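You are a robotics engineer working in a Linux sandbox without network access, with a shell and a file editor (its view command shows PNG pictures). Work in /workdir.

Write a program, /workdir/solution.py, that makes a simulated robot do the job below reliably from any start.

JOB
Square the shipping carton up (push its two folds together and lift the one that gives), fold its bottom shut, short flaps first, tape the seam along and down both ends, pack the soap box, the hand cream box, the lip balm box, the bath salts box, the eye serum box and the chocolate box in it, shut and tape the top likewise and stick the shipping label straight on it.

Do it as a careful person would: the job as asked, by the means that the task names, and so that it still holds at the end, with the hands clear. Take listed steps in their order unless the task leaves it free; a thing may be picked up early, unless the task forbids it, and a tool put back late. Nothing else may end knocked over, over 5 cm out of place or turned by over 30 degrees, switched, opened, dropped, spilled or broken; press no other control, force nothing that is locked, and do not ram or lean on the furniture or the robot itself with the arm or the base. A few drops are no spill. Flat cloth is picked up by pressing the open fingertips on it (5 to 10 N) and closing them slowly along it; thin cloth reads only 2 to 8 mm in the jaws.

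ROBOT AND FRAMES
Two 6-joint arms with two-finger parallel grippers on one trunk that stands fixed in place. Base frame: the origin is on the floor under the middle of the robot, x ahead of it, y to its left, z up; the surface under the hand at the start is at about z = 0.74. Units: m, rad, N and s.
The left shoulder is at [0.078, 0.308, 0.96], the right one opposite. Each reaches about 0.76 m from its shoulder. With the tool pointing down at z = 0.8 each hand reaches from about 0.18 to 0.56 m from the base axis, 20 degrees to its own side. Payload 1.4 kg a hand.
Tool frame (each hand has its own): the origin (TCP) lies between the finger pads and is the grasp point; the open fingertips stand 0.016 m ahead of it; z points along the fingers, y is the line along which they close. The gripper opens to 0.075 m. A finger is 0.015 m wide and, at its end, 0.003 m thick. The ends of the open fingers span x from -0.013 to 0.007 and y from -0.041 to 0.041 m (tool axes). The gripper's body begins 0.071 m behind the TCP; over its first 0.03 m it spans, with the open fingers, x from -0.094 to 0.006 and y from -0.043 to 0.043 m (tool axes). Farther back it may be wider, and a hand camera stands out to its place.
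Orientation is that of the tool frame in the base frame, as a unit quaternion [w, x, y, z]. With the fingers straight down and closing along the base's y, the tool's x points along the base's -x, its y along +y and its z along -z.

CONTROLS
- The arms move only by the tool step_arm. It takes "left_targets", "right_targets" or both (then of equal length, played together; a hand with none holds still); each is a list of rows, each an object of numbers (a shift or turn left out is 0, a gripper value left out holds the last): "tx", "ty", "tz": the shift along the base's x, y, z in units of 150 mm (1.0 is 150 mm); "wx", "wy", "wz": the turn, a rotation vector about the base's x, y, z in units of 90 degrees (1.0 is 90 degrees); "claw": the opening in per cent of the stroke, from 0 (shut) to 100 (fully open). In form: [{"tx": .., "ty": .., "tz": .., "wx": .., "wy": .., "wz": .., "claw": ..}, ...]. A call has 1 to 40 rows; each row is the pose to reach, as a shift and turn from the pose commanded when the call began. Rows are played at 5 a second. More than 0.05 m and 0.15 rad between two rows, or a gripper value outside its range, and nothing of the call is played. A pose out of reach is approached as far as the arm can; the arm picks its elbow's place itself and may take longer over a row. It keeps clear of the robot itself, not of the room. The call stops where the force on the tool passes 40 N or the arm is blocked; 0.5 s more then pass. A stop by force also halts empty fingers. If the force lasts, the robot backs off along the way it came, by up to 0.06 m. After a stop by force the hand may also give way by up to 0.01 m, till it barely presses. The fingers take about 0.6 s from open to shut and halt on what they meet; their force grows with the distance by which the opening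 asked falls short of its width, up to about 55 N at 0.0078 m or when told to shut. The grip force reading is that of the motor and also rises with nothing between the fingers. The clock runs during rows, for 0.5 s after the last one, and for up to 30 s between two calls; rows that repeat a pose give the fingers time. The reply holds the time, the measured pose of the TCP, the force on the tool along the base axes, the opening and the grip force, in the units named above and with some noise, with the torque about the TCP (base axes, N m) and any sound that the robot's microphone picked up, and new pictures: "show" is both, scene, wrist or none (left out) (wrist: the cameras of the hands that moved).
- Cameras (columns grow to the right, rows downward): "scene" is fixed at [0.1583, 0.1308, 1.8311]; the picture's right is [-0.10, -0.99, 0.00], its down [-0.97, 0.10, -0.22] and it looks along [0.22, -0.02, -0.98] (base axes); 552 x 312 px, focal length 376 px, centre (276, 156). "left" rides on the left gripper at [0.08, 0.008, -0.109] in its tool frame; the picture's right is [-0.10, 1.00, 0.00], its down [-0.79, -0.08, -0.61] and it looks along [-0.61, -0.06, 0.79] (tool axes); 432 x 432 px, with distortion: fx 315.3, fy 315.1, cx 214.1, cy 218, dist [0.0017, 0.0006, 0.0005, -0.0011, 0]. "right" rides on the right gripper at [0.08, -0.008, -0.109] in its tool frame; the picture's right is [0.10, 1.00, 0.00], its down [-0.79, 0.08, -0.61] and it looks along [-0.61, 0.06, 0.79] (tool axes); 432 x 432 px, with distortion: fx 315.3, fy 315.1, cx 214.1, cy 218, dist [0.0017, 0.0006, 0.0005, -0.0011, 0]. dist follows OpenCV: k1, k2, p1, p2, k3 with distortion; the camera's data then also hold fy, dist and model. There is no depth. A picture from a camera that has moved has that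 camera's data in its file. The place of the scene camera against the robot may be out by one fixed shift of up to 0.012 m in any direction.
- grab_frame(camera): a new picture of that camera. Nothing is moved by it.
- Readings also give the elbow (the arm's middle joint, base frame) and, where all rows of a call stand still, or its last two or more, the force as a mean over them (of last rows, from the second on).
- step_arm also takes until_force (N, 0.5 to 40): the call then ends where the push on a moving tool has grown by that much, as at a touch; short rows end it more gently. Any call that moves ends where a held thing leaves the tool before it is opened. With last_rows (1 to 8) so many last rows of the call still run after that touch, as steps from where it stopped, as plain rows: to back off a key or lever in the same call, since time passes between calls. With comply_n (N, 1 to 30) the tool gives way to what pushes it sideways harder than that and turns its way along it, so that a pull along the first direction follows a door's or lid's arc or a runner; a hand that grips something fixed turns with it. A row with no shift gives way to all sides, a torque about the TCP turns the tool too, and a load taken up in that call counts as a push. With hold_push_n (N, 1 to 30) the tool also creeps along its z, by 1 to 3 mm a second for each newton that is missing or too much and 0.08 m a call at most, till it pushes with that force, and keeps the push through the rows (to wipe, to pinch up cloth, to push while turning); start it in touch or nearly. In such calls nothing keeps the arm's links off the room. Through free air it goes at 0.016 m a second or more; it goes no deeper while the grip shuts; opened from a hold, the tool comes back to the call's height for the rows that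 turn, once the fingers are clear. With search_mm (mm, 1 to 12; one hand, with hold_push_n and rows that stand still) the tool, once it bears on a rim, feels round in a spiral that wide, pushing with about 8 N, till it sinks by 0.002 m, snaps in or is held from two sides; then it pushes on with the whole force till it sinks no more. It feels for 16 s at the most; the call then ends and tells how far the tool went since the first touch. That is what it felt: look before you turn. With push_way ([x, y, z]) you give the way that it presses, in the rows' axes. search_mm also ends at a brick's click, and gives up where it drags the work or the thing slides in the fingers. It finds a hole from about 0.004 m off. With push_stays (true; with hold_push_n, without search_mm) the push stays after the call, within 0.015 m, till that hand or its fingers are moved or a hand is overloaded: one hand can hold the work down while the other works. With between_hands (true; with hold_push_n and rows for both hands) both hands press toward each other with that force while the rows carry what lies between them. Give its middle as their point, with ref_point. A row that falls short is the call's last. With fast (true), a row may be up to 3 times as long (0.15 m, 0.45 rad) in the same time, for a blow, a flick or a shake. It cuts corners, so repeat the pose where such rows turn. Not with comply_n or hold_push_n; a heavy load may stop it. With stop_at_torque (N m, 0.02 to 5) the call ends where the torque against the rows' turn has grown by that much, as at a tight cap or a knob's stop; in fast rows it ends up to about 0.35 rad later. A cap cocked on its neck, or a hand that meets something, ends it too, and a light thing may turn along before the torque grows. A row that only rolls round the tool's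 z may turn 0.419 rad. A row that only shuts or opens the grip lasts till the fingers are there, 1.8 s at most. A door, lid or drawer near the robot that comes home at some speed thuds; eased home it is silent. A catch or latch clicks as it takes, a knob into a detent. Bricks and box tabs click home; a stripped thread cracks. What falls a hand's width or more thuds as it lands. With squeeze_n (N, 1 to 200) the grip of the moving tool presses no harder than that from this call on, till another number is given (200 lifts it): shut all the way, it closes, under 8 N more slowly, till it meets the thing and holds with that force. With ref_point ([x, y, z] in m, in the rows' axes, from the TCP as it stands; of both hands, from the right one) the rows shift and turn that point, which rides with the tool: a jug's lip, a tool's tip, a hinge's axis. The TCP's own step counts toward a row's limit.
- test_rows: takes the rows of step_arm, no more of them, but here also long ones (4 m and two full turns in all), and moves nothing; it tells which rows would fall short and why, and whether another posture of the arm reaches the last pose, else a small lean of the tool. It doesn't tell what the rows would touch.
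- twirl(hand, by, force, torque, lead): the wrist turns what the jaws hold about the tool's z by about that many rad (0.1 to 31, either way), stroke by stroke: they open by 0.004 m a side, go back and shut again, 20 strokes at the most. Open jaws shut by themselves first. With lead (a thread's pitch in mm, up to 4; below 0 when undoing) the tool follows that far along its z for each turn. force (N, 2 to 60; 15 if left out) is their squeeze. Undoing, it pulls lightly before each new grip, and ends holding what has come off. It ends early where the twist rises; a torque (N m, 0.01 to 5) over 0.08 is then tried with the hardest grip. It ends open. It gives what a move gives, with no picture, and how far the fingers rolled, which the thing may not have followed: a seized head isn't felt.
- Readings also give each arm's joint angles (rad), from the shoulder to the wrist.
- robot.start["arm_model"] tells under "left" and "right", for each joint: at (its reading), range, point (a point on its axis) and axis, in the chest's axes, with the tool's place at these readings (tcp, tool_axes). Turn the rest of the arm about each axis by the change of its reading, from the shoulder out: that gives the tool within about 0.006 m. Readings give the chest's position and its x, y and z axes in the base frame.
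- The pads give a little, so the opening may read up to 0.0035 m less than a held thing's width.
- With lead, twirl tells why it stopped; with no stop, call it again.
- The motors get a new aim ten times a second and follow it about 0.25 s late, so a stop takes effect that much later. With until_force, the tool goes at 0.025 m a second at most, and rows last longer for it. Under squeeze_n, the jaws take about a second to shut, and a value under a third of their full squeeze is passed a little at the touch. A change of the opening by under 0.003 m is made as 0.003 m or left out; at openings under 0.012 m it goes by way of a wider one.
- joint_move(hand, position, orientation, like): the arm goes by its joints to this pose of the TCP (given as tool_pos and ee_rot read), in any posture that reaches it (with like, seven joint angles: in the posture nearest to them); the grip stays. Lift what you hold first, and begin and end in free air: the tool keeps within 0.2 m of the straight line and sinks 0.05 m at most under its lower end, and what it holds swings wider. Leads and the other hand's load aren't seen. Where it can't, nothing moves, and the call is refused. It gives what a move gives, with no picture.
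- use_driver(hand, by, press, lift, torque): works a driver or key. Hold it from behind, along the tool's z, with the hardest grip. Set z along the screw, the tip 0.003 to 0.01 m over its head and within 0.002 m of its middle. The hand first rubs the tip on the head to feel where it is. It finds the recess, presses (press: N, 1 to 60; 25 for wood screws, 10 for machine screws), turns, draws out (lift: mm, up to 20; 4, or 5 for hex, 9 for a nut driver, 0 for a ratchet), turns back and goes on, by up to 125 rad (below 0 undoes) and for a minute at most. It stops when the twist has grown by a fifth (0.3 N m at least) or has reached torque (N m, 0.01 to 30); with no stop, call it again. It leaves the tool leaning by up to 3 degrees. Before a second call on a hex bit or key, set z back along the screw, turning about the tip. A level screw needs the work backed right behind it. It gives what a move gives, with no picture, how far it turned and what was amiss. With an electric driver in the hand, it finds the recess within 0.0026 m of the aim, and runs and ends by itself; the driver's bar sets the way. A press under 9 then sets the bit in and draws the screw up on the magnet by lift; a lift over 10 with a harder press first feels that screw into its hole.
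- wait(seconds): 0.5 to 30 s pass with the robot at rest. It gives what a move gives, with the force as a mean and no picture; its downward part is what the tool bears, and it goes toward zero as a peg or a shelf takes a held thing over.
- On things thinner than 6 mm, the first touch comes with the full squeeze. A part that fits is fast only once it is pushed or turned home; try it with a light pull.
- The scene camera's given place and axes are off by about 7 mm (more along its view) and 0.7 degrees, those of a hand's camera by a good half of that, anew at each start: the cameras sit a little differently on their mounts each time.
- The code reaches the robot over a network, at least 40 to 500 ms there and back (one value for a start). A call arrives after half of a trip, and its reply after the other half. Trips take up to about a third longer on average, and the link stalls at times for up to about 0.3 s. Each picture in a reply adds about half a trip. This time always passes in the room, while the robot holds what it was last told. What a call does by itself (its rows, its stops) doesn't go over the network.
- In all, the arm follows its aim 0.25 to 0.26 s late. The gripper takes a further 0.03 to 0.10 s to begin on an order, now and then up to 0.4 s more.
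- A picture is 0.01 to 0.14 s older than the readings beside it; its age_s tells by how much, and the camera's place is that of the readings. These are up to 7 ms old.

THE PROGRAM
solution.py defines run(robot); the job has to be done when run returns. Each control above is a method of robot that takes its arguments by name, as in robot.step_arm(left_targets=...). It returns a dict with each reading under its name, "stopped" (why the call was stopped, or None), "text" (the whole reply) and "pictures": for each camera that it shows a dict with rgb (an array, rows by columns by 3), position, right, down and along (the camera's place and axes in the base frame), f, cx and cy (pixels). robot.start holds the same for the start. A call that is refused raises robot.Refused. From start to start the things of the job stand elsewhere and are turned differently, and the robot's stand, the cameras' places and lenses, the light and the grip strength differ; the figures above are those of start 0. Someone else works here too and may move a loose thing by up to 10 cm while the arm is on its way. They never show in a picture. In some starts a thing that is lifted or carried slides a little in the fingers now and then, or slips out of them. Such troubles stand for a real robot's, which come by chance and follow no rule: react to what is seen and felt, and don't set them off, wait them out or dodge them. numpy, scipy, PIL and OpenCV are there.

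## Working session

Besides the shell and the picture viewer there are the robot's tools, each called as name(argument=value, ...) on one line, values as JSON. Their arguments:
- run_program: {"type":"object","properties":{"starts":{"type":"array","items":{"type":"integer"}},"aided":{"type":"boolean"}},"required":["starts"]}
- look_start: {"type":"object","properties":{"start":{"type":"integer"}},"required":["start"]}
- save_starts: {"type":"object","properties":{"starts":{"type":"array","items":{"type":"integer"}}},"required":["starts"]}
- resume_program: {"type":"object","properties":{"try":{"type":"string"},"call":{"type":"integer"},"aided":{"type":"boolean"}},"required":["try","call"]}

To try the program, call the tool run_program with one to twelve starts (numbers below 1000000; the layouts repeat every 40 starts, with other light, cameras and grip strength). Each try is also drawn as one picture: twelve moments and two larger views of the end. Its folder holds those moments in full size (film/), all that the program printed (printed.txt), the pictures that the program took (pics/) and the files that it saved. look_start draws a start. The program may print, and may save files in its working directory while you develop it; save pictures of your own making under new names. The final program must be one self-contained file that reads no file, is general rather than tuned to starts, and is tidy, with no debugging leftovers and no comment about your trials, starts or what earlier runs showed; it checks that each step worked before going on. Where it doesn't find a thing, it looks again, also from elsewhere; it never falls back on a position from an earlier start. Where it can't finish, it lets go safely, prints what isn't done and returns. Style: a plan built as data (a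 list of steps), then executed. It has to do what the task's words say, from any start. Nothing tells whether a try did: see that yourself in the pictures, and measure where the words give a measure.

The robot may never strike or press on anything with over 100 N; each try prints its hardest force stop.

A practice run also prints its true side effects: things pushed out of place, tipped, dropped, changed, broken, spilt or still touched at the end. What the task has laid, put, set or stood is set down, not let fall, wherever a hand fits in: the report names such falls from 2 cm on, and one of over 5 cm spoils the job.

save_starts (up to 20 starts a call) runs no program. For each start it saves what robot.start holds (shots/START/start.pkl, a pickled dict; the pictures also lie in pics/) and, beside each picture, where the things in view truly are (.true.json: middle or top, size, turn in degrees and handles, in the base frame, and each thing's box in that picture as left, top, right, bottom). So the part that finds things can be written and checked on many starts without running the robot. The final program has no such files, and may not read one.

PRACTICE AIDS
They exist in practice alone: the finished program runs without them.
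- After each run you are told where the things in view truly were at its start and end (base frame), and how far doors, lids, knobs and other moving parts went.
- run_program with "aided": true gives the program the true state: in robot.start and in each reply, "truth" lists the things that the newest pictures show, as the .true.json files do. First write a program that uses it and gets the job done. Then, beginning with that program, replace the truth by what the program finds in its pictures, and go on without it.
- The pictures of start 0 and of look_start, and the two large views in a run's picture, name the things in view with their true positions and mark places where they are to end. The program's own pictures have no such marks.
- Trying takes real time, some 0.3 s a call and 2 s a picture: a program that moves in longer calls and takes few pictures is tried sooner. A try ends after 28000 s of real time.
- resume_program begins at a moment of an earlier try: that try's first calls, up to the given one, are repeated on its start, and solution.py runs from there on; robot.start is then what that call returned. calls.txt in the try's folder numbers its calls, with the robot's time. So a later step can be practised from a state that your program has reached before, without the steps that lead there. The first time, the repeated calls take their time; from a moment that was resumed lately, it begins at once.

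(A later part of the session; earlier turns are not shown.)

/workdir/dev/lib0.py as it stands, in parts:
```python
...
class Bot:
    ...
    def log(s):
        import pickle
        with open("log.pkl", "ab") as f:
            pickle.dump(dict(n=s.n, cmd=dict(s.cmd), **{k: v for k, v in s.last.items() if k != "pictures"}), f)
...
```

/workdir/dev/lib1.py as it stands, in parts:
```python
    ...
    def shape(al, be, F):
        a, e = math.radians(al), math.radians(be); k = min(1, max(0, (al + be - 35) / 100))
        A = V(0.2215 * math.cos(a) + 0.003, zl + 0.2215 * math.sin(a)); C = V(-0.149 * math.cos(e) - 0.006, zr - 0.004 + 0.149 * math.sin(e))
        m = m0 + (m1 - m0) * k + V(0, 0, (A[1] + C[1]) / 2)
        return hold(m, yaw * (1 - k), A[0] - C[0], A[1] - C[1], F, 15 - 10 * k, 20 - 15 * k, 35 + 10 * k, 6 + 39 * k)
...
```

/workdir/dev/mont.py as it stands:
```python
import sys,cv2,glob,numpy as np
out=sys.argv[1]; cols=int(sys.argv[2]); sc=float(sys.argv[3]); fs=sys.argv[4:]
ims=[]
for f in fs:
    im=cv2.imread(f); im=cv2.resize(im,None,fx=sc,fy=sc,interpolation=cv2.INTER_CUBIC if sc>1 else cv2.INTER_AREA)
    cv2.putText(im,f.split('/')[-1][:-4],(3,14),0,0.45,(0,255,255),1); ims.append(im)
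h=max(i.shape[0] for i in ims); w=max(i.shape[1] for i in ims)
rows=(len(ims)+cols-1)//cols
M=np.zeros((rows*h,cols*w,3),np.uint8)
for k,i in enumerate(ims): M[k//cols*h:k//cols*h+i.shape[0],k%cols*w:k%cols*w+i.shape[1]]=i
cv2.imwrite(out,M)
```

run_program(starts=[13,0,5,19,27,31], aided=true)

```text
start 13: the program ran to its end; ended at 72 s after 46 calls; force stops 0; side effects: none; picture: runs/059_start13/film.png
truly, at the start (base frame, m): shipping carton middle [0.485, 0.11, 0.742], turned -90.0 degrees; soap box middle [0.39, 0.31, 0.754], turned -86.0 degrees; shipping carton inside top [0.443, 0.11, 0.818], turned -90.0 degrees; hand cream box middle [0.39, 0.405, 0.755], turned -95.0 degrees; lip balm box middle [0.512, 0.31, 0.752], turned -93.0 degrees; bath salts box middle [0.512, 0.405, 0.756], turned -84.0 degrees; eye serum box middle [0.634, 0.31, 0.756], turned -88.0 degrees; chocolate box middle [0.634, 0.405, 0.751], turned -94.0 degrees; shipping label middle [0.47, -0.41, 0.815], turned -90.0 degrees; shipping carton back bottom flap middle [0.399, -0.04, 0.751], turned to 0.0 degrees (shut 90.0, open 0.0); shipping carton front bottom flap middle [0.399, 0.11, 0.742], turned to 0.0 degrees (shut 90.0, open 0.0); shipping carton left bottom flap middle [0.403, 0.145, 0.748], turned to 0.0 degrees (shut 90.0, open 0.0); shipping carton back wall middle [0.485, -0.04, 0.751], turned to 178.0 degrees (shut 90.0, open 0.0); shipping carton left wall middle [0.485, 0.145, 0.748], turned to 2.0 degrees (shut 90.0, open 0.0); shipping carton back top flap middle [0.571, -0.04, 0.751], turned to 0.0 degrees (shut 90.0, open 0.0); shipping carton front top flap middle [0.571, 0.11, 0.742], turned to 0.0 degrees (shut 90.0, open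 0.0)
truly, at the end (base frame, m): shipping carton middle [0.485, 0.11, 0.742], turned -90.0 degrees; soap box middle [0.39, 0.31, 0.754], turned -86.0 degrees; shipping carton inside top [0.443, 0.11, 0.818], turned -90.0 degrees; hand cream box middle [0.39, 0.405, 0.755], turned -95.0 degrees; lip balm box middle [0.512, 0.31, 0.752], turned -93.0 degrees; bath salts box middle [0.512, 0.405, 0.756], turned -84.0 degrees; eye serum box middle [0.634, 0.31, 0.756], turned -88.0 degrees; chocolate box middle [0.634, 0.405, 0.751], turned -94.0 degrees; shipping label middle [0.47, -0.41, 0.815], turned -90.0 degrees; shipping carton left bottom flap middle [0.403, 0.145, 0.748], turned to 0.0 degrees (shut 90.0, open 0.0); shipping carton front bottom flap middle [0.399, 0.11, 0.742], turned to 0.0 degrees (shut 90.0, open 0.0); shipping carton left wall middle [0.485, 0.145, 0.748], turned to 2.0 degrees (shut 90.0, open 0.0); shipping carton right bottom flap middle [0.403, -0.075, 0.744], turned to -0.0 degrees (shut 90.0, open 0.0); shipping carton back bottom flap middle [0.399, -0.04, 0.751], turned to 0.0 degrees (shut 90.0, open 0.0); shipping carton left top flap middle [0.567, 0.145, 0.748], turned to 0.0 degrees (shut 90.0, open 0.0); blue tape gun middle [0.509, -0.253, 0.769], turned 5.0 degrees
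truly, parts that move: shipping carton back bottom flap turns from 90 (shut) to 0 (open) degrees: 0 at the start, 0 to 0 on the way, 0 at the end; shipping carton front bottom flap turns from 90 (shut) to 0 (open) degrees: 0 at the start, 0 to 0 on the way, 0 at the end; shipping carton left bottom flap turns from 90 (shut) to 0 (open) degrees: 0 at the start, 0 to 0 on the way, 0 at the end; shipping carton back wall turns from 90 (shut) to 0 (open) degrees: 178 at the start, 178 to 178 on the way, 178 at the end; shipping carton left wall turns from 90 (shut) to 0 (open) degrees: 2 at the start, 2 to 2 on the way, 2 at the end; shipping carton back top flap turns from 90 (shut) to 0 (open) degrees: 0 at the start, 0 to 0 on the way, 0 at the end; shipping carton front top flap turns from 90 (shut) to 0 (open) degrees: 0 at the start, 0 to 0 on the way, 0 at the end; shipping carton right bottom flap turns from 90 (shut) to 0 (open) degrees: -0 at the start, -0 to -0 on the way, -0 at the end
[0.485 0.035 0.742]

start 0: the program ran to its end; ended at 75 s after 46 calls; force stops 0; side effects: none; picture: runs/059_start0/film.png
truly, at the start (base frame, m): shipping carton middle [0.364, 0.171, 0.742], turned -75.0 degrees; soap box middle [0.318, 0.364, 0.754], turned -83.0 degrees; shipping carton inside top [0.323, 0.16, 0.818], turned -75.0 degrees; hand cream box middle [0.362, 0.515, 0.755], turned -100.0 degrees; lip balm box middle [0.439, 0.337, 0.752], turned -111.0 degrees; bath salts box middle [0.448, 0.441, 0.756], turned -94.0 degrees; eye serum box middle [0.565, 0.31, 0.756], turned -120.0 degrees; chocolate box middle [0.598, 0.461, 0.751], turned -128.0 degrees; shipping label middle [0.449, -0.374, 0.815], turned -84.0 degrees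; shipping carton back bottom flap middle [0.318, 0.004, 0.751], turned to 0.0 degrees (shut 90.0, open 0.0); shipping carton back wall middle [0.401, 0.026, 0.751], turned to 178.0 degrees (shut 90.0, open 0.0); shipping carton front bottom flap middle [0.28, 0.149, 0.742], turned to 0.0 degrees (shut 90.0, open 0.0); shipping carton left bottom flap middle [0.275, 0.184, 0.748], turned to 0.0 degrees (shut 90.0, open 0.0); shipping carton back top flap middle [0.485, 0.048, 0.751], turned to 0.0 degrees (shut 90.0, open 0.0); shipping carton left wall middle [0.355, 0.205, 0.748], turned to 2.0 degrees (shut 90.0, open 0.0); shipping carton left top flap middle [0.434, 0.226, 0.748], turned to 0.0 degrees (shut 90.0, open 0.0)
truly, at the end (base frame, m): soap box middle [0.318, 0.364, 0.754], turned -83.0 degrees; shipping carton inside top [0.323, 0.16, 0.818], turned -75.0 degrees; hand cream box middle [0.362, 0.515, 0.755], turned -100.0 degrees; lip balm box middle [0.439, 0.337, 0.752], turned -111.0 degrees; bath salts box middle [0.448, 0.441, 0.756], turned -94.0 degrees; eye serum box middle [0.565, 0.31, 0.756], turned -120.0 degrees; chocolate box middle [0.598, 0.461, 0.751], turned -128.0 degrees; shipping label middle [0.449, -0.374, 0.815], turned -84.0 degrees; blue tape gun middle [0.428, -0.223, 0.769], turned -1.0 degrees; shipping carton left wall middle [0.355, 0.205, 0.748], turned to 2.0 degrees (shut 90.0, open 0.0); shipping carton left bottom flap middle [0.275, 0.184, 0.748], turned to 0.0 degrees (shut 90.0, open 0.0); shipping carton front bottom flap middle [0.28, 0.149, 0.742], turned to 0.0 degrees (shut 90.0, open 0.0); shipping carton right bottom flap middle [0.33, -0.029, 0.744], turned to -0.0 degrees (shut 90.0, open 0.0);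 shipping carton left top flap middle [0.434, 0.226, 0.748], turned to 0.0 degrees (shut 90.0, open 0.0); shipping carton back wall middle [0.401, 0.026, 0.751], turned to 178.0 degrees (shut 90.0, open 0.0); shipping carton front top flap middle [0.447, 0.193, 0.742], turned to 0.0 degrees (shut 90.0, open 0.0)
truly, parts that move: shipping carton back bottom flap turns from 90 (shut) to 0 (open) degrees: 0 at the start, 0 to 0 on the way, 0 at the end; shipping carton back wall turns from 90 (shut) to 0 (open) degrees: 178 at the start, 178 to 178 on the way, 178 at the end; shipping carton front bottom flap turns from 90 (shut) to 0 (open) degrees: 0 at the start, 0 to 0 on the way, 0 at the end; shipping carton left bottom flap turns from 90 (shut) to 0 (open) degrees: 0 at the start, 0 to 0 on the way, 0 at the end; shipping carton back top flap turns from 90 (shut) to 0 (open) degrees: 0 at the start, 0 to 0 on the way, 0 at the end; shipping carton left wall turns from 90 (shut) to 0 (open) degrees: 2 at the start, 2 to 2 on the way, 2 at the end; shipping carton left top flap turns from 90 (shut) to 0 (open) degrees: 0 at the start, 0 to 0 on the way, 0 at the end; shipping carton front top flap turns from 90 (shut) to 0 (open) degrees: 0 at the start, 0 to 0 on the way, 0 at the end
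[0.38341143 0.09855556 0.742     ]

start 5: the program ran to its end; ended at 66 s after 46 calls; force stops 0; side effects: none; picture: runs/059_start5/film.png
truly, at the start (base frame, m): shipping carton middle [0.521, 0.146, 0.742], turned -86.0 degrees; soap box middle [0.402, 0.332, 0.754], turned -79.0 degrees; shipping carton inside top [0.479, 0.143, 0.818], turned -86.0 degrees; hand cream box middle [0.38, 0.459, 0.755], turned -64.0 degrees; lip balm box middle [0.523, 0.311, 0.752], turned -97.0 degrees; bath salts box middle [0.524, 0.43, 0.756], turned -85.0 degrees; eye serum box middle [0.669, 0.335, 0.756], turned -103.0 degrees; chocolate box middle [0.63, 0.469, 0.751], turned -117.0 degrees; shipping carton back bottom flap middle [0.446, -0.01, 0.751], turned to 0.0 degrees (shut 90.0, open 0.0); shipping carton right bottom flap middle [0.452, -0.045, 0.744], turned to -0.0 degrees (shut 90.0, open 0.0); shipping carton front bottom flap middle [0.434, 0.14, 0.742], turned to 0.0 degrees (shut 90.0, open 0.0); shipping carton back wall middle [0.532, -0.003, 0.751], turned to 178.0 degrees (shut 90.0, open 0.0); shipping carton left bottom flap middle [0.436, 0.175, 0.748], turned to 0.0 degrees (shut 90.0, open 0.0); flat cocoa foundation bottle middle [0.53, 0.66, 0.787], turned -99.0 degrees; blue tape gun middle [0.51, -0.211, 0.769], turned 11.0 degrees; shipping carton left wall middle [0.518, 0.181, 0.748], turned to 2.0 degrees (shut 90.0, open 0.0)
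truly, at the end (base frame, m): shipping carton middle [0.521, 0.146, 0.742], turned -86.0 degrees; soap box middle [0.402, 0.332, 0.754], turned -79.0 degrees; shipping carton inside top [0.479, 0.143, 0.818], turned -86.0 degrees; hand cream box middle [0.38, 0.459, 0.755], turned -64.0 degrees; lip balm box middle [0.523, 0.311, 0.752], turned -97.0 degrees; bath salts box middle [0.524, 0.43, 0.756], turned -85.0 degrees; eye serum box middle [0.669, 0.335, 0.756], turned -103.0 degrees; chocolate box middle [0.63, 0.469, 0.751], turned -117.0 degrees; shipping label middle [0.401, -0.418, 0.815], turned -100.0 degrees; shipping carton right bottom flap middle [0.452, -0.045, 0.744], turned to -0.0 degrees (shut 90.0, open 0.0); blue tape gun middle [0.51, -0.211, 0.769], turned 11.0 degrees; shipping carton back bottom flap middle [0.446, -0.01, 0.751], turned to 0.0 degrees (shut 90.0, open 0.0); shipping carton right wall middle [0.535, -0.039, 0.744], turned to 2.0 degrees (shut 90.0, open 0.0); shipping carton left bottom flap middle [0.436, 0.175, 0.748], turned to 0.0 degrees (shut 90.0, open 0.0); shipping carton back wall middle [0.532, -0.003, 0.751], turned to 178.0 degrees (shut 90.0, open 0.0); shipping carton front bottom flap middle [0.434, 0.14, 0.742], turned to 0.0 degrees (shut 90.0, open 0.0)
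truly, parts that move: shipping carton back bottom flap turns from 90 (shut) to 0 (open) degrees: 0 at the start, 0 to 0 on the way, 0 at the end; shipping carton right bottom flap turns from 90 (shut) to 0 (open) degrees: -0 at the start, -0 to -0 on the way, -0 at the end; shipping carton front bottom flap turns from 90 (shut) to 0 (open) degrees: 0 at the start, 0 to 0 on the way, 0 at the end; shipping carton back wall turns from 90 (shut) to 0 (open) degrees: 178 at the start, 178 to 178 on the way, 178 at the end; shipping carton left bottom flap turns from 90 (shut) to 0 (open) degrees: 0 at the start, 0 to 0 on the way, 0 at the end; shipping carton left wall turns from 90 (shut) to 0 (open) degrees: 2 at the start, 2 to 2 on the way, 2 at the end; shipping carton right wall turns from 90 (shut) to 0 (open) degrees: 2 at the start, 2 to 2 on the way, 2 at the end; shipping carton left top flap turns from 90 (shut) to 0 (open) degrees: 0 at the start, 0 to 0 on the way, 0 at the end
[0.52623174 0.0711827  0.742     ]

start 19: the program ran to its end; ended at 83 s after 46 calls; force stops 0; side effects: none; picture: runs/059_start19/film.png
truly, at the start (base frame, m): shipping carton middle [0.385, 0.11, 0.742], turned -90.0 degrees; soap box middle [0.29, 0.31, 0.754], turned -86.0 degrees; shipping carton inside top [0.343, 0.11, 0.818], turned -90.0 degrees; hand cream box middle [0.29, 0.405, 0.755], turned -95.0 degrees; lip balm box middle [0.412, 0.31, 0.752], turned -93.0 degrees; bath salts box middle [0.412, 0.405, 0.756], turned -84.0 degrees; eye serum box middle [0.534, 0.31, 0.756], turned -88.0 degrees; chocolate box middle [0.534, 0.405, 0.751], turned -94.0 degrees; shipping label middle [0.37, -0.41, 0.815], turned -90.0 degrees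; shipping carton back bottom flap middle [0.299, -0.04, 0.751], turned to 0.0 degrees (shut 90.0, open 0.0); shipping carton back wall middle [0.385, -0.04, 0.751], turned to 178.0 degrees (shut 90.0, open 0.0); shipping carton front bottom flap middle [0.299, 0.11, 0.742], turned to 0.0 degrees (shut 90.0, open 0.0); shipping carton left bottom flap middle [0.303, 0.145, 0.748], turned to 0.0 degrees (shut 90.0, open 0.0); shipping carton left wall middle [0.385, 0.145, 0.748], turned to 2.0 degrees (shut 90.0, open 0.0); shipping carton back top flap middle [0.471, -0.04, 0.751], turned to 0.0 degrees (shut 90.0, open 0.0); shipping carton front top flap middle [0.471, 0.11, 0.742], turned to 0.0 degrees (shut 90.0, open 0.0)
truly, at the end (base frame, m): shipping carton middle [0.385, 0.11, 0.742], turned -90.0 degrees; soap box middle [0.29, 0.31, 0.754], turned -86.0 degrees; shipping carton inside top [0.343, 0.11, 0.818], turned -90.0 degrees; hand cream box middle [0.29, 0.405, 0.755], turned -95.0 degrees; lip balm box middle [0.412, 0.31, 0.752], turned -93.0 degrees; bath salts box middle [0.412, 0.405, 0.756], turned -84.0 degrees; eye serum box middle [0.534, 0.31, 0.756], turned -88.0 degrees; chocolate box middle [0.534, 0.405, 0.751], turned -94.0 degrees; shipping label middle [0.37, -0.41, 0.815], turned -90.0 degrees; shipping carton left bottom flap middle [0.303, 0.145, 0.748], turned to 0.0 degrees (shut 90.0, open 0.0); shipping carton left wall middle [0.385, 0.145, 0.748], turned to 2.0 degrees (shut 90.0, open 0.0); blue tape gun middle [0.409, -0.253, 0.769], turned 5.0 degrees; shipping carton back wall middle [0.385, -0.04, 0.751], turned to 178.0 degrees (shut 90.0, open 0.0); shipping carton back bottom flap middle [0.299, -0.04, 0.751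], turned to 0.0 degrees (shut 90.0, open 0.0); shipping carton front bottom flap middle [0.299, 0.11, 0.742], turned to 0.0 degrees (shut 90.0, open 0.0); shipping carton left top flap middle [0.467, 0.145, 0.748], turned to 0.0 degrees (shut 90.0, open 0.0)
truly, parts that move: shipping carton back bottom flap turns from 90 (shut) to 0 (open) degrees: 0 at the start, 0 to 0 on the way, 0 at the end; shipping carton back wall turns from 90 (shut) to 0 (open) degrees: 178 at the start, 178 to 178 on the way, 178 at the end; shipping carton front bottom flap turns from 90 (shut) to 0 (open) degrees: 0 at the start, 0 to 0 on the way, 0 at the end; shipping carton left bottom flap turns from 90 (shut) to 0 (open) degrees: 0 at the start, 0 to 0 on the way, 0 at the end; shipping carton left wall turns from 90 (shut) to 0 (open) degrees: 2 at the start, 2 to 2 on the way, 2 at the end; shipping carton back top flap turns from 90 (shut) to 0 (open) degrees: 0 at the start, 0 to 0 on the way, 0 at the end; shipping carton front top flap turns from 90 (shut) to 0 (open) degrees: 0 at the start, 0 to 0 on the way, 0 at the end; shipping carton right bottom flap turns from 90 (shut) to 0 (open) degrees: -0 at the start, -0 to -0 on the way, -0 at the end
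[0.385 0.035 0.742]

start 27: the program ran to its end; ended at 84 s after 46 calls; force stops 0; side effects: none; picture: runs/059_start27/film.png
truly, at the start (base frame, m): shipping carton middle [0.437, 0.056, 0.742], turned -103.0 degrees; soap box middle [0.321, 0.267, 0.754], turned -62.0 degrees; shipping carton inside top [0.396, 0.065, 0.818], turned -103.0 degrees; hand cream box middle [0.328, 0.382, 0.755], turned -108.0 degrees; lip balm box middle [0.472, 0.254, 0.752], turned -112.0 degrees; bath salts box middle [0.447, 0.403, 0.756], turned -87.0 degrees; eye serum box middle [0.606, 0.206, 0.756], turned -90.0 degrees; chocolate box middle [0.598, 0.384, 0.751], turned -86.0 degrees; shipping label middle [0.383, -0.474, 0.815], turned -86.0 degrees; shipping carton back bottom flap middle [0.319, -0.071, 0.751], turned to 0.0 degrees (shut 90.0, open 0.0); shipping carton front bottom flap middle [0.353, 0.075, 0.742], turned to 0.0 degrees (shut 90.0, open 0.0); shipping carton left bottom flap middle [0.365, 0.108, 0.748], turned to 0.0 degrees (shut 90.0, open 0.0); shipping carton back wall middle [0.404, -0.09, 0.751], turned to 178.0 degrees (shut 90.0, open 0.0); shipping carton left wall middle [0.445, 0.09, 0.748], turned to 2.0 degrees (shut 90.0, open 0.0); shipping carton back top flap middle [0.488, -0.11, 0.751], turned to 0.0 degrees (shut 90.0, open 0.0); shipping carton front top flap middle [0.521, 0.036, 0.742], turned to 0.0 degrees (shut 90.0, open 0.0)
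truly, at the end (base frame, m): shipping carton middle [0.437, 0.056, 0.742], turned -103.0 degrees; soap box middle [0.321, 0.267, 0.754], turned -62.0 degrees; shipping carton inside top [0.396, 0.065, 0.818], turned -103.0 degrees; hand cream box middle [0.328, 0.382, 0.755], turned -108.0 degrees; bath salts box middle [0.447, 0.403, 0.756], turned -87.0 degrees; eye serum box middle [0.606, 0.206, 0.756], turned -90.0 degrees; chocolate box middle [0.598, 0.384, 0.751], turned -86.0 degrees; shipping label middle [0.383, -0.474, 0.815], turned -86.0 degrees; shipping carton left bottom flap middle [0.365, 0.108, 0.748], turned to 0.0 degrees (shut 90.0, open 0.0); shipping carton front bottom flap middle [0.353, 0.075, 0.742], turned to 0.0 degrees (shut 90.0, open 0.0); shipping carton left wall middle [0.445, 0.09, 0.748], turned to 2.0 degrees (shut 90.0, open 0.0); blue tape gun middle [0.474, -0.299, 0.769], turned 4.0 degrees; shipping carton right wall middle [0.396, -0.125, 0.744], turned to 2.0 degrees (shut 90.0, open 0.0); shipping carton right bottom flap middle [0.315, -0.106, 0.744], turned to -0.0 degrees (shut 90.0, open 0.0); shipping carton back wall middle [0.404, -0.09, 0.751], turned to 178.0 degrees (shut 90.0, open 0.0); shipping carton back bottom flap middle [0.319, -0.071, 0.751], turned to 0.0 degrees (shut 90.0, open 0.0)
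truly, parts that move: shipping carton back bottom flap turns from 90 (shut) to 0 (open) degrees: 0 at the start, 0 to 0 on the way, 0 at the end; shipping carton front bottom flap turns from 90 (shut) to 0 (open) degrees: 0 at the start, 0 to 0 on the way, 0 at the end; shipping carton left bottom flap turns from 90 (shut) to 0 (open) degrees: 0 at the start, 0 to 0 on the way, 0 at the end; shipping carton back wall turns from 90 (shut) to 0 (open) degrees: 178 at the start, 178 to 178 on the way, 178 at the end; shipping carton left wall turns from 90 (shut) to 0 (open) degrees: 2 at the start, 2 to 2 on the way, 2 at the end; shipping carton back top flap turns from 90 (shut) to 0 (open) degrees: 0 at the start, 0 to 0 on the way, 0 at the end; shipping carton front top flap turns from 90 (shut) to 0 (open) degrees: 0 at the start, 0 to 0 on the way, 0 at the end; shipping carton right bottom flap turns from 90 (shut) to 0 (open) degrees: -0 at the start, -0 to -0 on the way, -0 at the end
[ 0.42012867 -0.01707775  0.742     ]

start 31: the program ran to its end; ended at 60 s after 46 calls; force stops 0; side effects: none; picture: runs/059_start31/film.png
truly, at the start (base frame, m): shipping carton middle [0.491, 0.071, 0.742], turned -89.0 degrees; soap box middle [0.396, 0.239, 0.754], turned -72.0 degrees; shipping carton inside top [0.449, 0.07, 0.818], turned -89.0 degrees; hand cream box middle [0.372, 0.344, 0.755], turned -88.0 degrees; lip balm box middle [0.53, 0.235, 0.752], turned -93.0 degrees; bath salts box middle [0.519, 0.375, 0.756], turned -63.0 degrees; eye serum box middle [0.649, 0.259, 0.756], turned -107.0 degrees; chocolate box middle [0.643, 0.345, 0.751], turned -105.0 degrees; shipping label middle [0.431, -0.46, 0.815],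 turned -102.0 degrees; shipping carton back bottom flap middle [0.406, -0.08, 0.751], turned to 0.0 degrees (shut 90.0, open 0.0); shipping carton right bottom flap middle [0.41, -0.115, 0.744], turned to -0.0 degrees (shut 90.0, open 0.0); shipping carton front bottom flap middle [0.404, 0.07, 0.742], turned to 0.0 degrees (shut 90.0, open 0.0); shipping carton left bottom flap middle [0.408, 0.105, 0.748], turned to 0.0 degrees (shut 90.0, open 0.0); shipping carton back wall middle [0.492, -0.079, 0.751], turned to 178.0 degrees (shut 90.0, open 0.0); shipping carton left wall middle [0.49, 0.106, 0.748], turned to 2.0 degrees (shut 90.0, open 0.0); shipping carton back top flap middle [0.579, -0.078, 0.751], turned to 0.0 degrees (shut 90.0, open 0.0)
truly, at the end (base frame, m): shipping carton middle [0.491, 0.071, 0.742], turned -89.0 degrees; soap box middle [0.396, 0.239, 0.754], turned -72.0 degrees; shipping carton inside top [0.449, 0.07, 0.818], turned -89.0 degrees; hand cream box middle [0.372, 0.344, 0.755], turned -88.0 degrees; lip balm box middle [0.53, 0.235, 0.752], turned -93.0 degrees; bath salts box middle [0.519, 0.375, 0.756], turned -63.0 degrees; eye serum box middle [0.649, 0.259, 0.756], turned -107.0 degrees; chocolate box middle [0.643, 0.345, 0.751], turned -105.0 degrees; shipping label middle [0.431, -0.46, 0.815], turned -102.0 degrees; shipping carton left bottom flap middle [0.408, 0.105, 0.748], turned to 0.0 degrees (shut 90.0, open 0.0); shipping carton front bottom flap middle [0.404, 0.07, 0.742], turned to 0.0 degrees (shut 90.0, open 0.0); shipping carton left wall middle [0.49, 0.106, 0.748], turned to 2.0 degrees (shut 90.0, open 0.0); shipping carton back bottom flap middle [0.406, -0.08, 0.751], turned to 0.0 degrees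 (shut 90.0, open 0.0); shipping carton right bottom flap middle [0.41, -0.115, 0.744], turned to -0.0 degrees (shut 90.0, open 0.0); shipping carton back wall middle [0.492, -0.079, 0.751], turned to 178.0 degrees (shut 90.0, open 0.0); shipping carton right wall middle [0.493, -0.115, 0.744], turned to 2.0 degrees (shut 90.0, open 0.0)
truly, parts that move: shipping carton back bottom flap turns from 90 (shut) to 0 (open) degrees: 0 at the start, 0 to 0 on the way, 0 at the end; shipping carton right bottom flap turns from 90 (shut) to 0 (open) degrees: -0 at the start, -0 to -0 on the way, -0 at the end; shipping carton front bottom flap turns from 90 (shut) to 0 (open) degrees: 0 at the start, 0 to 0 on the way, 0 at the end; shipping carton left bottom flap turns from 90 (shut) to 0 (open) degrees: 0 at the start, 0 to 0 on the way, 0 at the end; shipping carton back wall turns from 90 (shut) to 0 (open) degrees: 178 at the start, 178 to 178 on the way, 178 at the end; shipping carton left wall turns from 90 (shut) to 0 (open) degrees: 2 at the start, 2 to 2 on the way, 2 at the end; shipping carton back top flap turns from 90 (shut) to 0 (open) degrees: 0 at the start, 0 to 0 on the way, 0 at the end; shipping carton left top flap turns from 90 (shut) to 0 (open) degrees: 0 at the start, 0 to 0 on the way, 0 at the end
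[ 0.49230893 -0.00398858  0.742     ]
```

```bash
ls /workdir/runs | tail -7
```

```text
058_start13
059_start0
059_start13
059_start19
059_start27
059_start31
059_start5
```

```bash
cd /workdir; python3 dev/mont.py /tmp/m.png 6 0.6 $(ls runs/059_start0/pics/*_left.png | sed -n 2,13p) $(ls runs/059_start31/pics/*_right.png | sed -n 2,13p)
```

```text
(no output)
```

View /tmp/m.png

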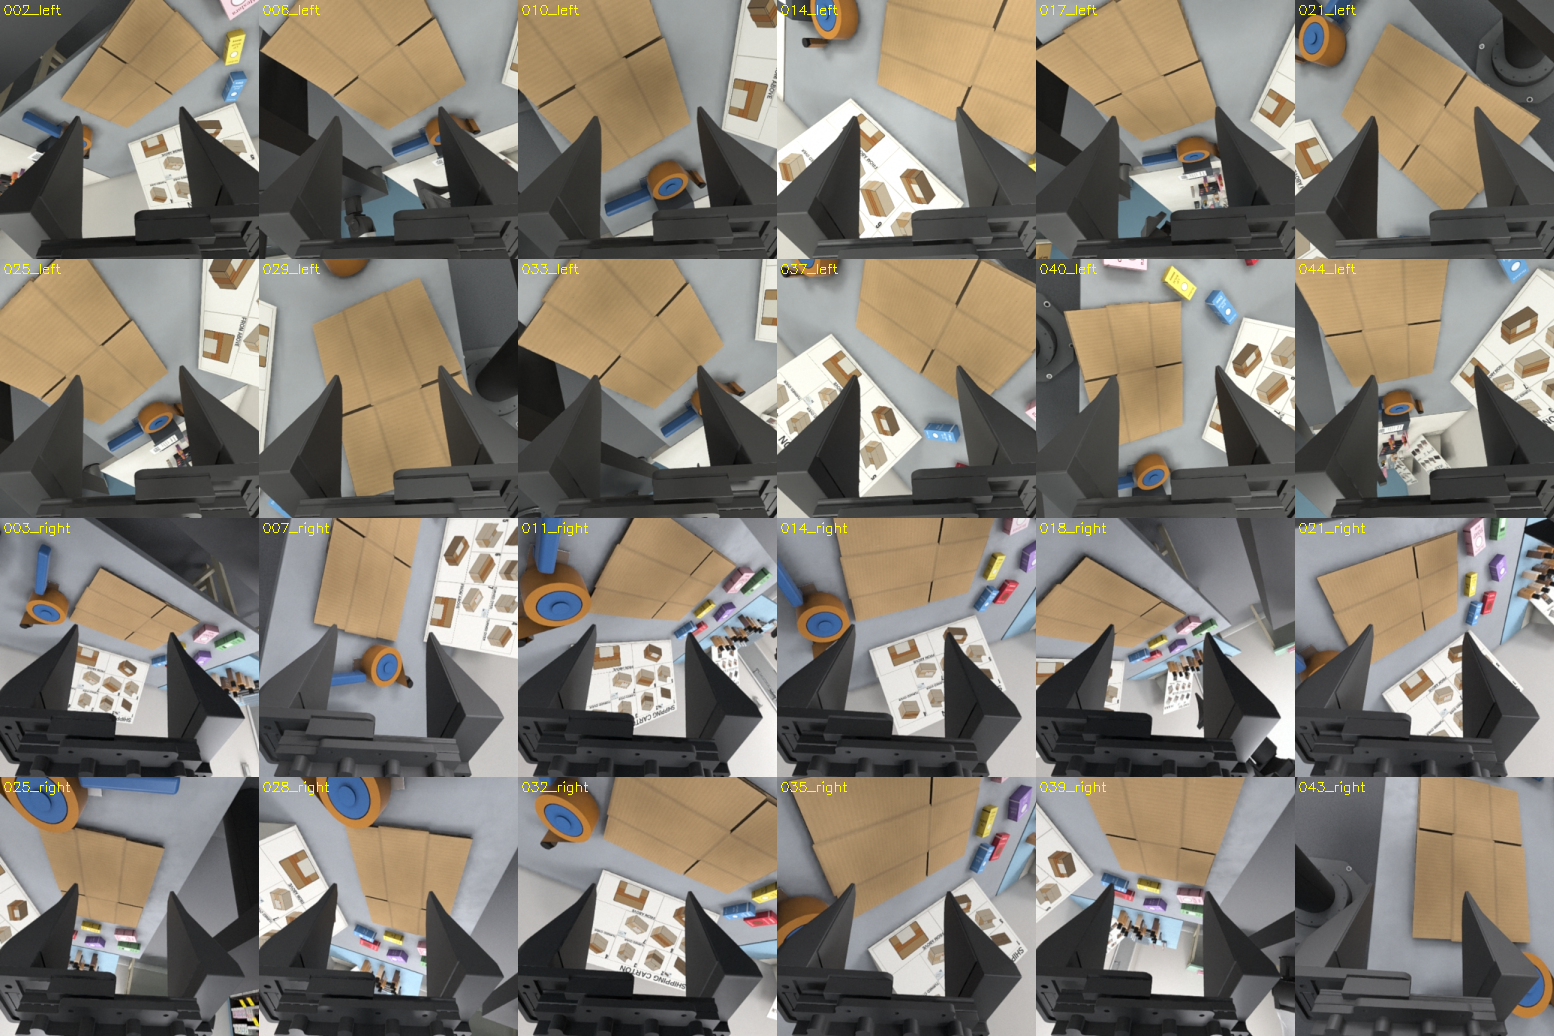

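```bash
cd /workdir/dev; cat > /tmp/col.py <<'E'
import pickle,numpy as np,cv2,sys
sys.path.insert(0,'/workdir/dev'); from lay import things
np.set_printoptions(suppress=True,linewidth=200,precision=2)
def chroma(rgb):
    L=np.log(cv2.GaussianBlur(rgb.astype(np.float32),(0,0),0.7)+6); return np.stack([L[...,0]-L[...,1],L[...,2]-L[...,1]],-1),L.mean(-1)
for st in (13,0,5,19,27,31):
    D=pickle.load(open(f'/workdir/runs/059_start{st}/views.pkl','rb'))
    for h in ('left','right'):
        G=[];T=[];C=[]
        for v in [v for v in D['views'] if v['h']==h]:
            c,l=chroma(v['pic']['rgb']); g=np.median(c[400:].reshape(-1,2),0); G.append(np.r_[g,np.exp(np.median(l[400:]))])
            m=(np.linalg.norm(c-g,axis=-1)<0.15)&(l>np.log(110))&(l<np.log(200)); T.append(np.r_[np.median(c[m],0),np.exp(np.median(l[m]))])
            d=c-T[-1][:2]; m=(d[...,0]>0.1)&(d[...,1]<-0.2); C.append(np.r_[np.median(d[m],0),np.exp(np.median(l[m]))])
        p=v['pic']
        print(st,h[0],'grip',np.mean(G,0),np.std(G,0),'table',np.mean(T,0),np.std(T,0),'card',np.mean(C,0),np.std(C,0),round(p['f']),p['rgb'].shape[:2],np.round(p['dist'],3))
print(p.keys())
A=[]
for n in range(40):
    s=pickle.load(open(f'/workdir/shots/{n}/start.pkl','rb'))
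    for h in ('left','right'):
        c=s['pictures'][h]; from scipy.spatial.transform import Rotation as Rot
        q=s[h+'_ee_rot']; R=Rot.from_quat([q[1],q[2],q[3],q[0]]).as_matrix()
        A.append(np.r_[1000*R.T@(np.array(c['position'])-s[h+'_tool_pos']),R.T@c['along'],c['f'],c['cx'],c['cy'],c['rgb'].shape[:2],c.get('dist',[0]*5)[:2]])
A=np.array(A); print(A.min(0)); print(A.max(0)); print(np.sort(A[:,6]).round())
E
python3 /tmp/col.py
```

```text
13 l grip [ 0.   -0.05 75.12] [ 0.    0.   10.48] table [ -0.02  -0.02 173.76] [0.   0.   6.55] card [  0.2   -0.33 158.21] [0.   0.   8.33] 315 (432, 432) [ 0.  0.  0. -0.  0.]
13 r grip [ 0.04 -0.06 65.17] [ 0.    0.01 12.72] table [  0.03  -0.05 166.12] [0.   0.01 6.32] card [  0.2   -0.33 143.92] [0.   0.01 4.9 ] 315 (432, 432) [ 0.  0.  0. -0.  0.]
0 l grip [-0.01 -0.02 69.69] [0.   0.   7.49] table [ -0.03  -0.   168.1 ] [0.   0.   8.46] card [  0.2   -0.33 147.42] [0.   0.   9.54] 315 (432, 432) [ 0.  0.  0. -0.  0.]
0 r grip [ 0.01 -0.03 65.57] [0.   0.   8.81] table [ -0.    -0.02 164.89] [ 0.01  0.01 10.09] card [  0.2   -0.32 148.19] [0.   0.01 9.21] 315 (432, 432) [ 0.  0.  0. -0.  0.]
5 l grip [ 0.03 -0.05 69.67] [0.01 0.01 8.73] table [  0.01  -0.03 169.62] [ 0.    0.01 12.06] card [  0.2   -0.33 156.  ] [ 0.    0.01 10.31] 315 (432, 432) [ 0.  0.  0. -0.  0.]
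5 r grip [-0.03 -0.02 57.79] [ 0.01  0.   16.2 ] table [ -0.03  -0.02 171.94] [0.01 0.02 9.14] card [  0.2   -0.33 144.64] [ 0.01  0.01 11.38] 315 (432, 432) [ 0.  0.  0. -0.  0.]
19 l grip [-0.05  0.03 70.3 ] [0.   0.   4.28] table [ -0.07   0.05 170.24] [0.  0.  8.2] card [  0.2   -0.32 155.64] [0.   0.01 9.44] 315 (432, 432) [ 0.  0.  0. -0.  0.]
19 r grip [ 0.02 -0.01 49.17] [ 0.    0.01 16.47] table [  0.01   0.   163.12] [0.01 0.01 8.59] card [  0.2   -0.33 134.36] [0.01 0.01 8.49] 315 (432, 432) [ 0.  0.  0. -0.  0.]
27 l grip [ 0.01  0.   67.91] [ 0.    0.   10.93] table [ -0.01   0.02 160.08] [0.   0.   7.83] card [  0.2   -0.33 134.56] [0.   0.   7.75] 315 (432, 432) [ 0.  0.  0. -0.  0.]
27 r grip [-0.02  0.01 70.52] [0.   0.   6.98] table [ -0.03   0.02 171.09] [0.   0.   7.47] card [  0.2   -0.33 144.67] [0.   0.   6.07] 315 (432, 432) [ 0.  0.  0. -0.  0.]
31 l grip [-0.03  0.04 69.59] [ 0.    0.   13.98] table [ -0.04   0.05 175.65] [0.01 0.02 5.39] card [  0.2   -0.31 159.89] [0.01 0.01 7.75] 315 (432, 432) [ 0.  0.  0. -0.  0.]
31 r grip [-0.01  0.03 58.8 ] [ 0.01  0.   13.2 ] table [ -0.02   0.03 167.8 ] [0.01 0.01 5.29] card [  0.2   -0.32 141.89] [0.01 0.01 8.6 ] 315 (432, 432) [ 0.  0.  0. -0.  0.]
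dict_keys(['position', 'right', 'down', 'along', 'f', 'cx', 'cy', 'fy', 'dist', 'model', 'age_s', 'rgb'])
[  77.98   -9.32 -109.45   -0.61   -0.06    0.79  315.3   214.1   218.    432.    432.      0.      0.  ]
[  83.11    8.89 -106.     -0.61    0.06    0.79  315.3   214.1   218.    432.    432.      0.      0.  ]
[315. 315. 315. 315. 315. 315. 315. 315. 315. 315. 315. 315. 315. 315. 315. 315. 315. 315. 315. 315. 315. 315. 315. 315. 315. 315. 315. 315. 315. 315. 315. 315. 315. 315. 315. 315. 315. 315. 315.
 315. 315. 315. 315. 315. 315. 315. 315. 315. 315. 315. 315. 315. 315. 315. 315. 315. 315. 315. 315. 315. 315. 315. 315. 315. 315. 315. 315. 315. 315. 315. 315. 315. 315. 315. 315. 315. 315. 315.
 315. 315.]
```

```bash
cd /workdir; python3 - <<'E'
import cv2,numpy as np
ims=[]
for n in (0,13,31,5):
    for h in ('left','right'):
        im=cv2.imread(f'shots/{n}/pics/000_{h}.png'); ims.append(cv2.resize(im[140:260,90:340],None,fx=3,fy=3,interpolation=cv2.INTER_CUBIC))
cv2.imwrite('/tmp/m.png',np.vstack([np.hstack(ims[i:i+2]) for i in range(0,8,2)]))
E
```

```text
(no output)
```

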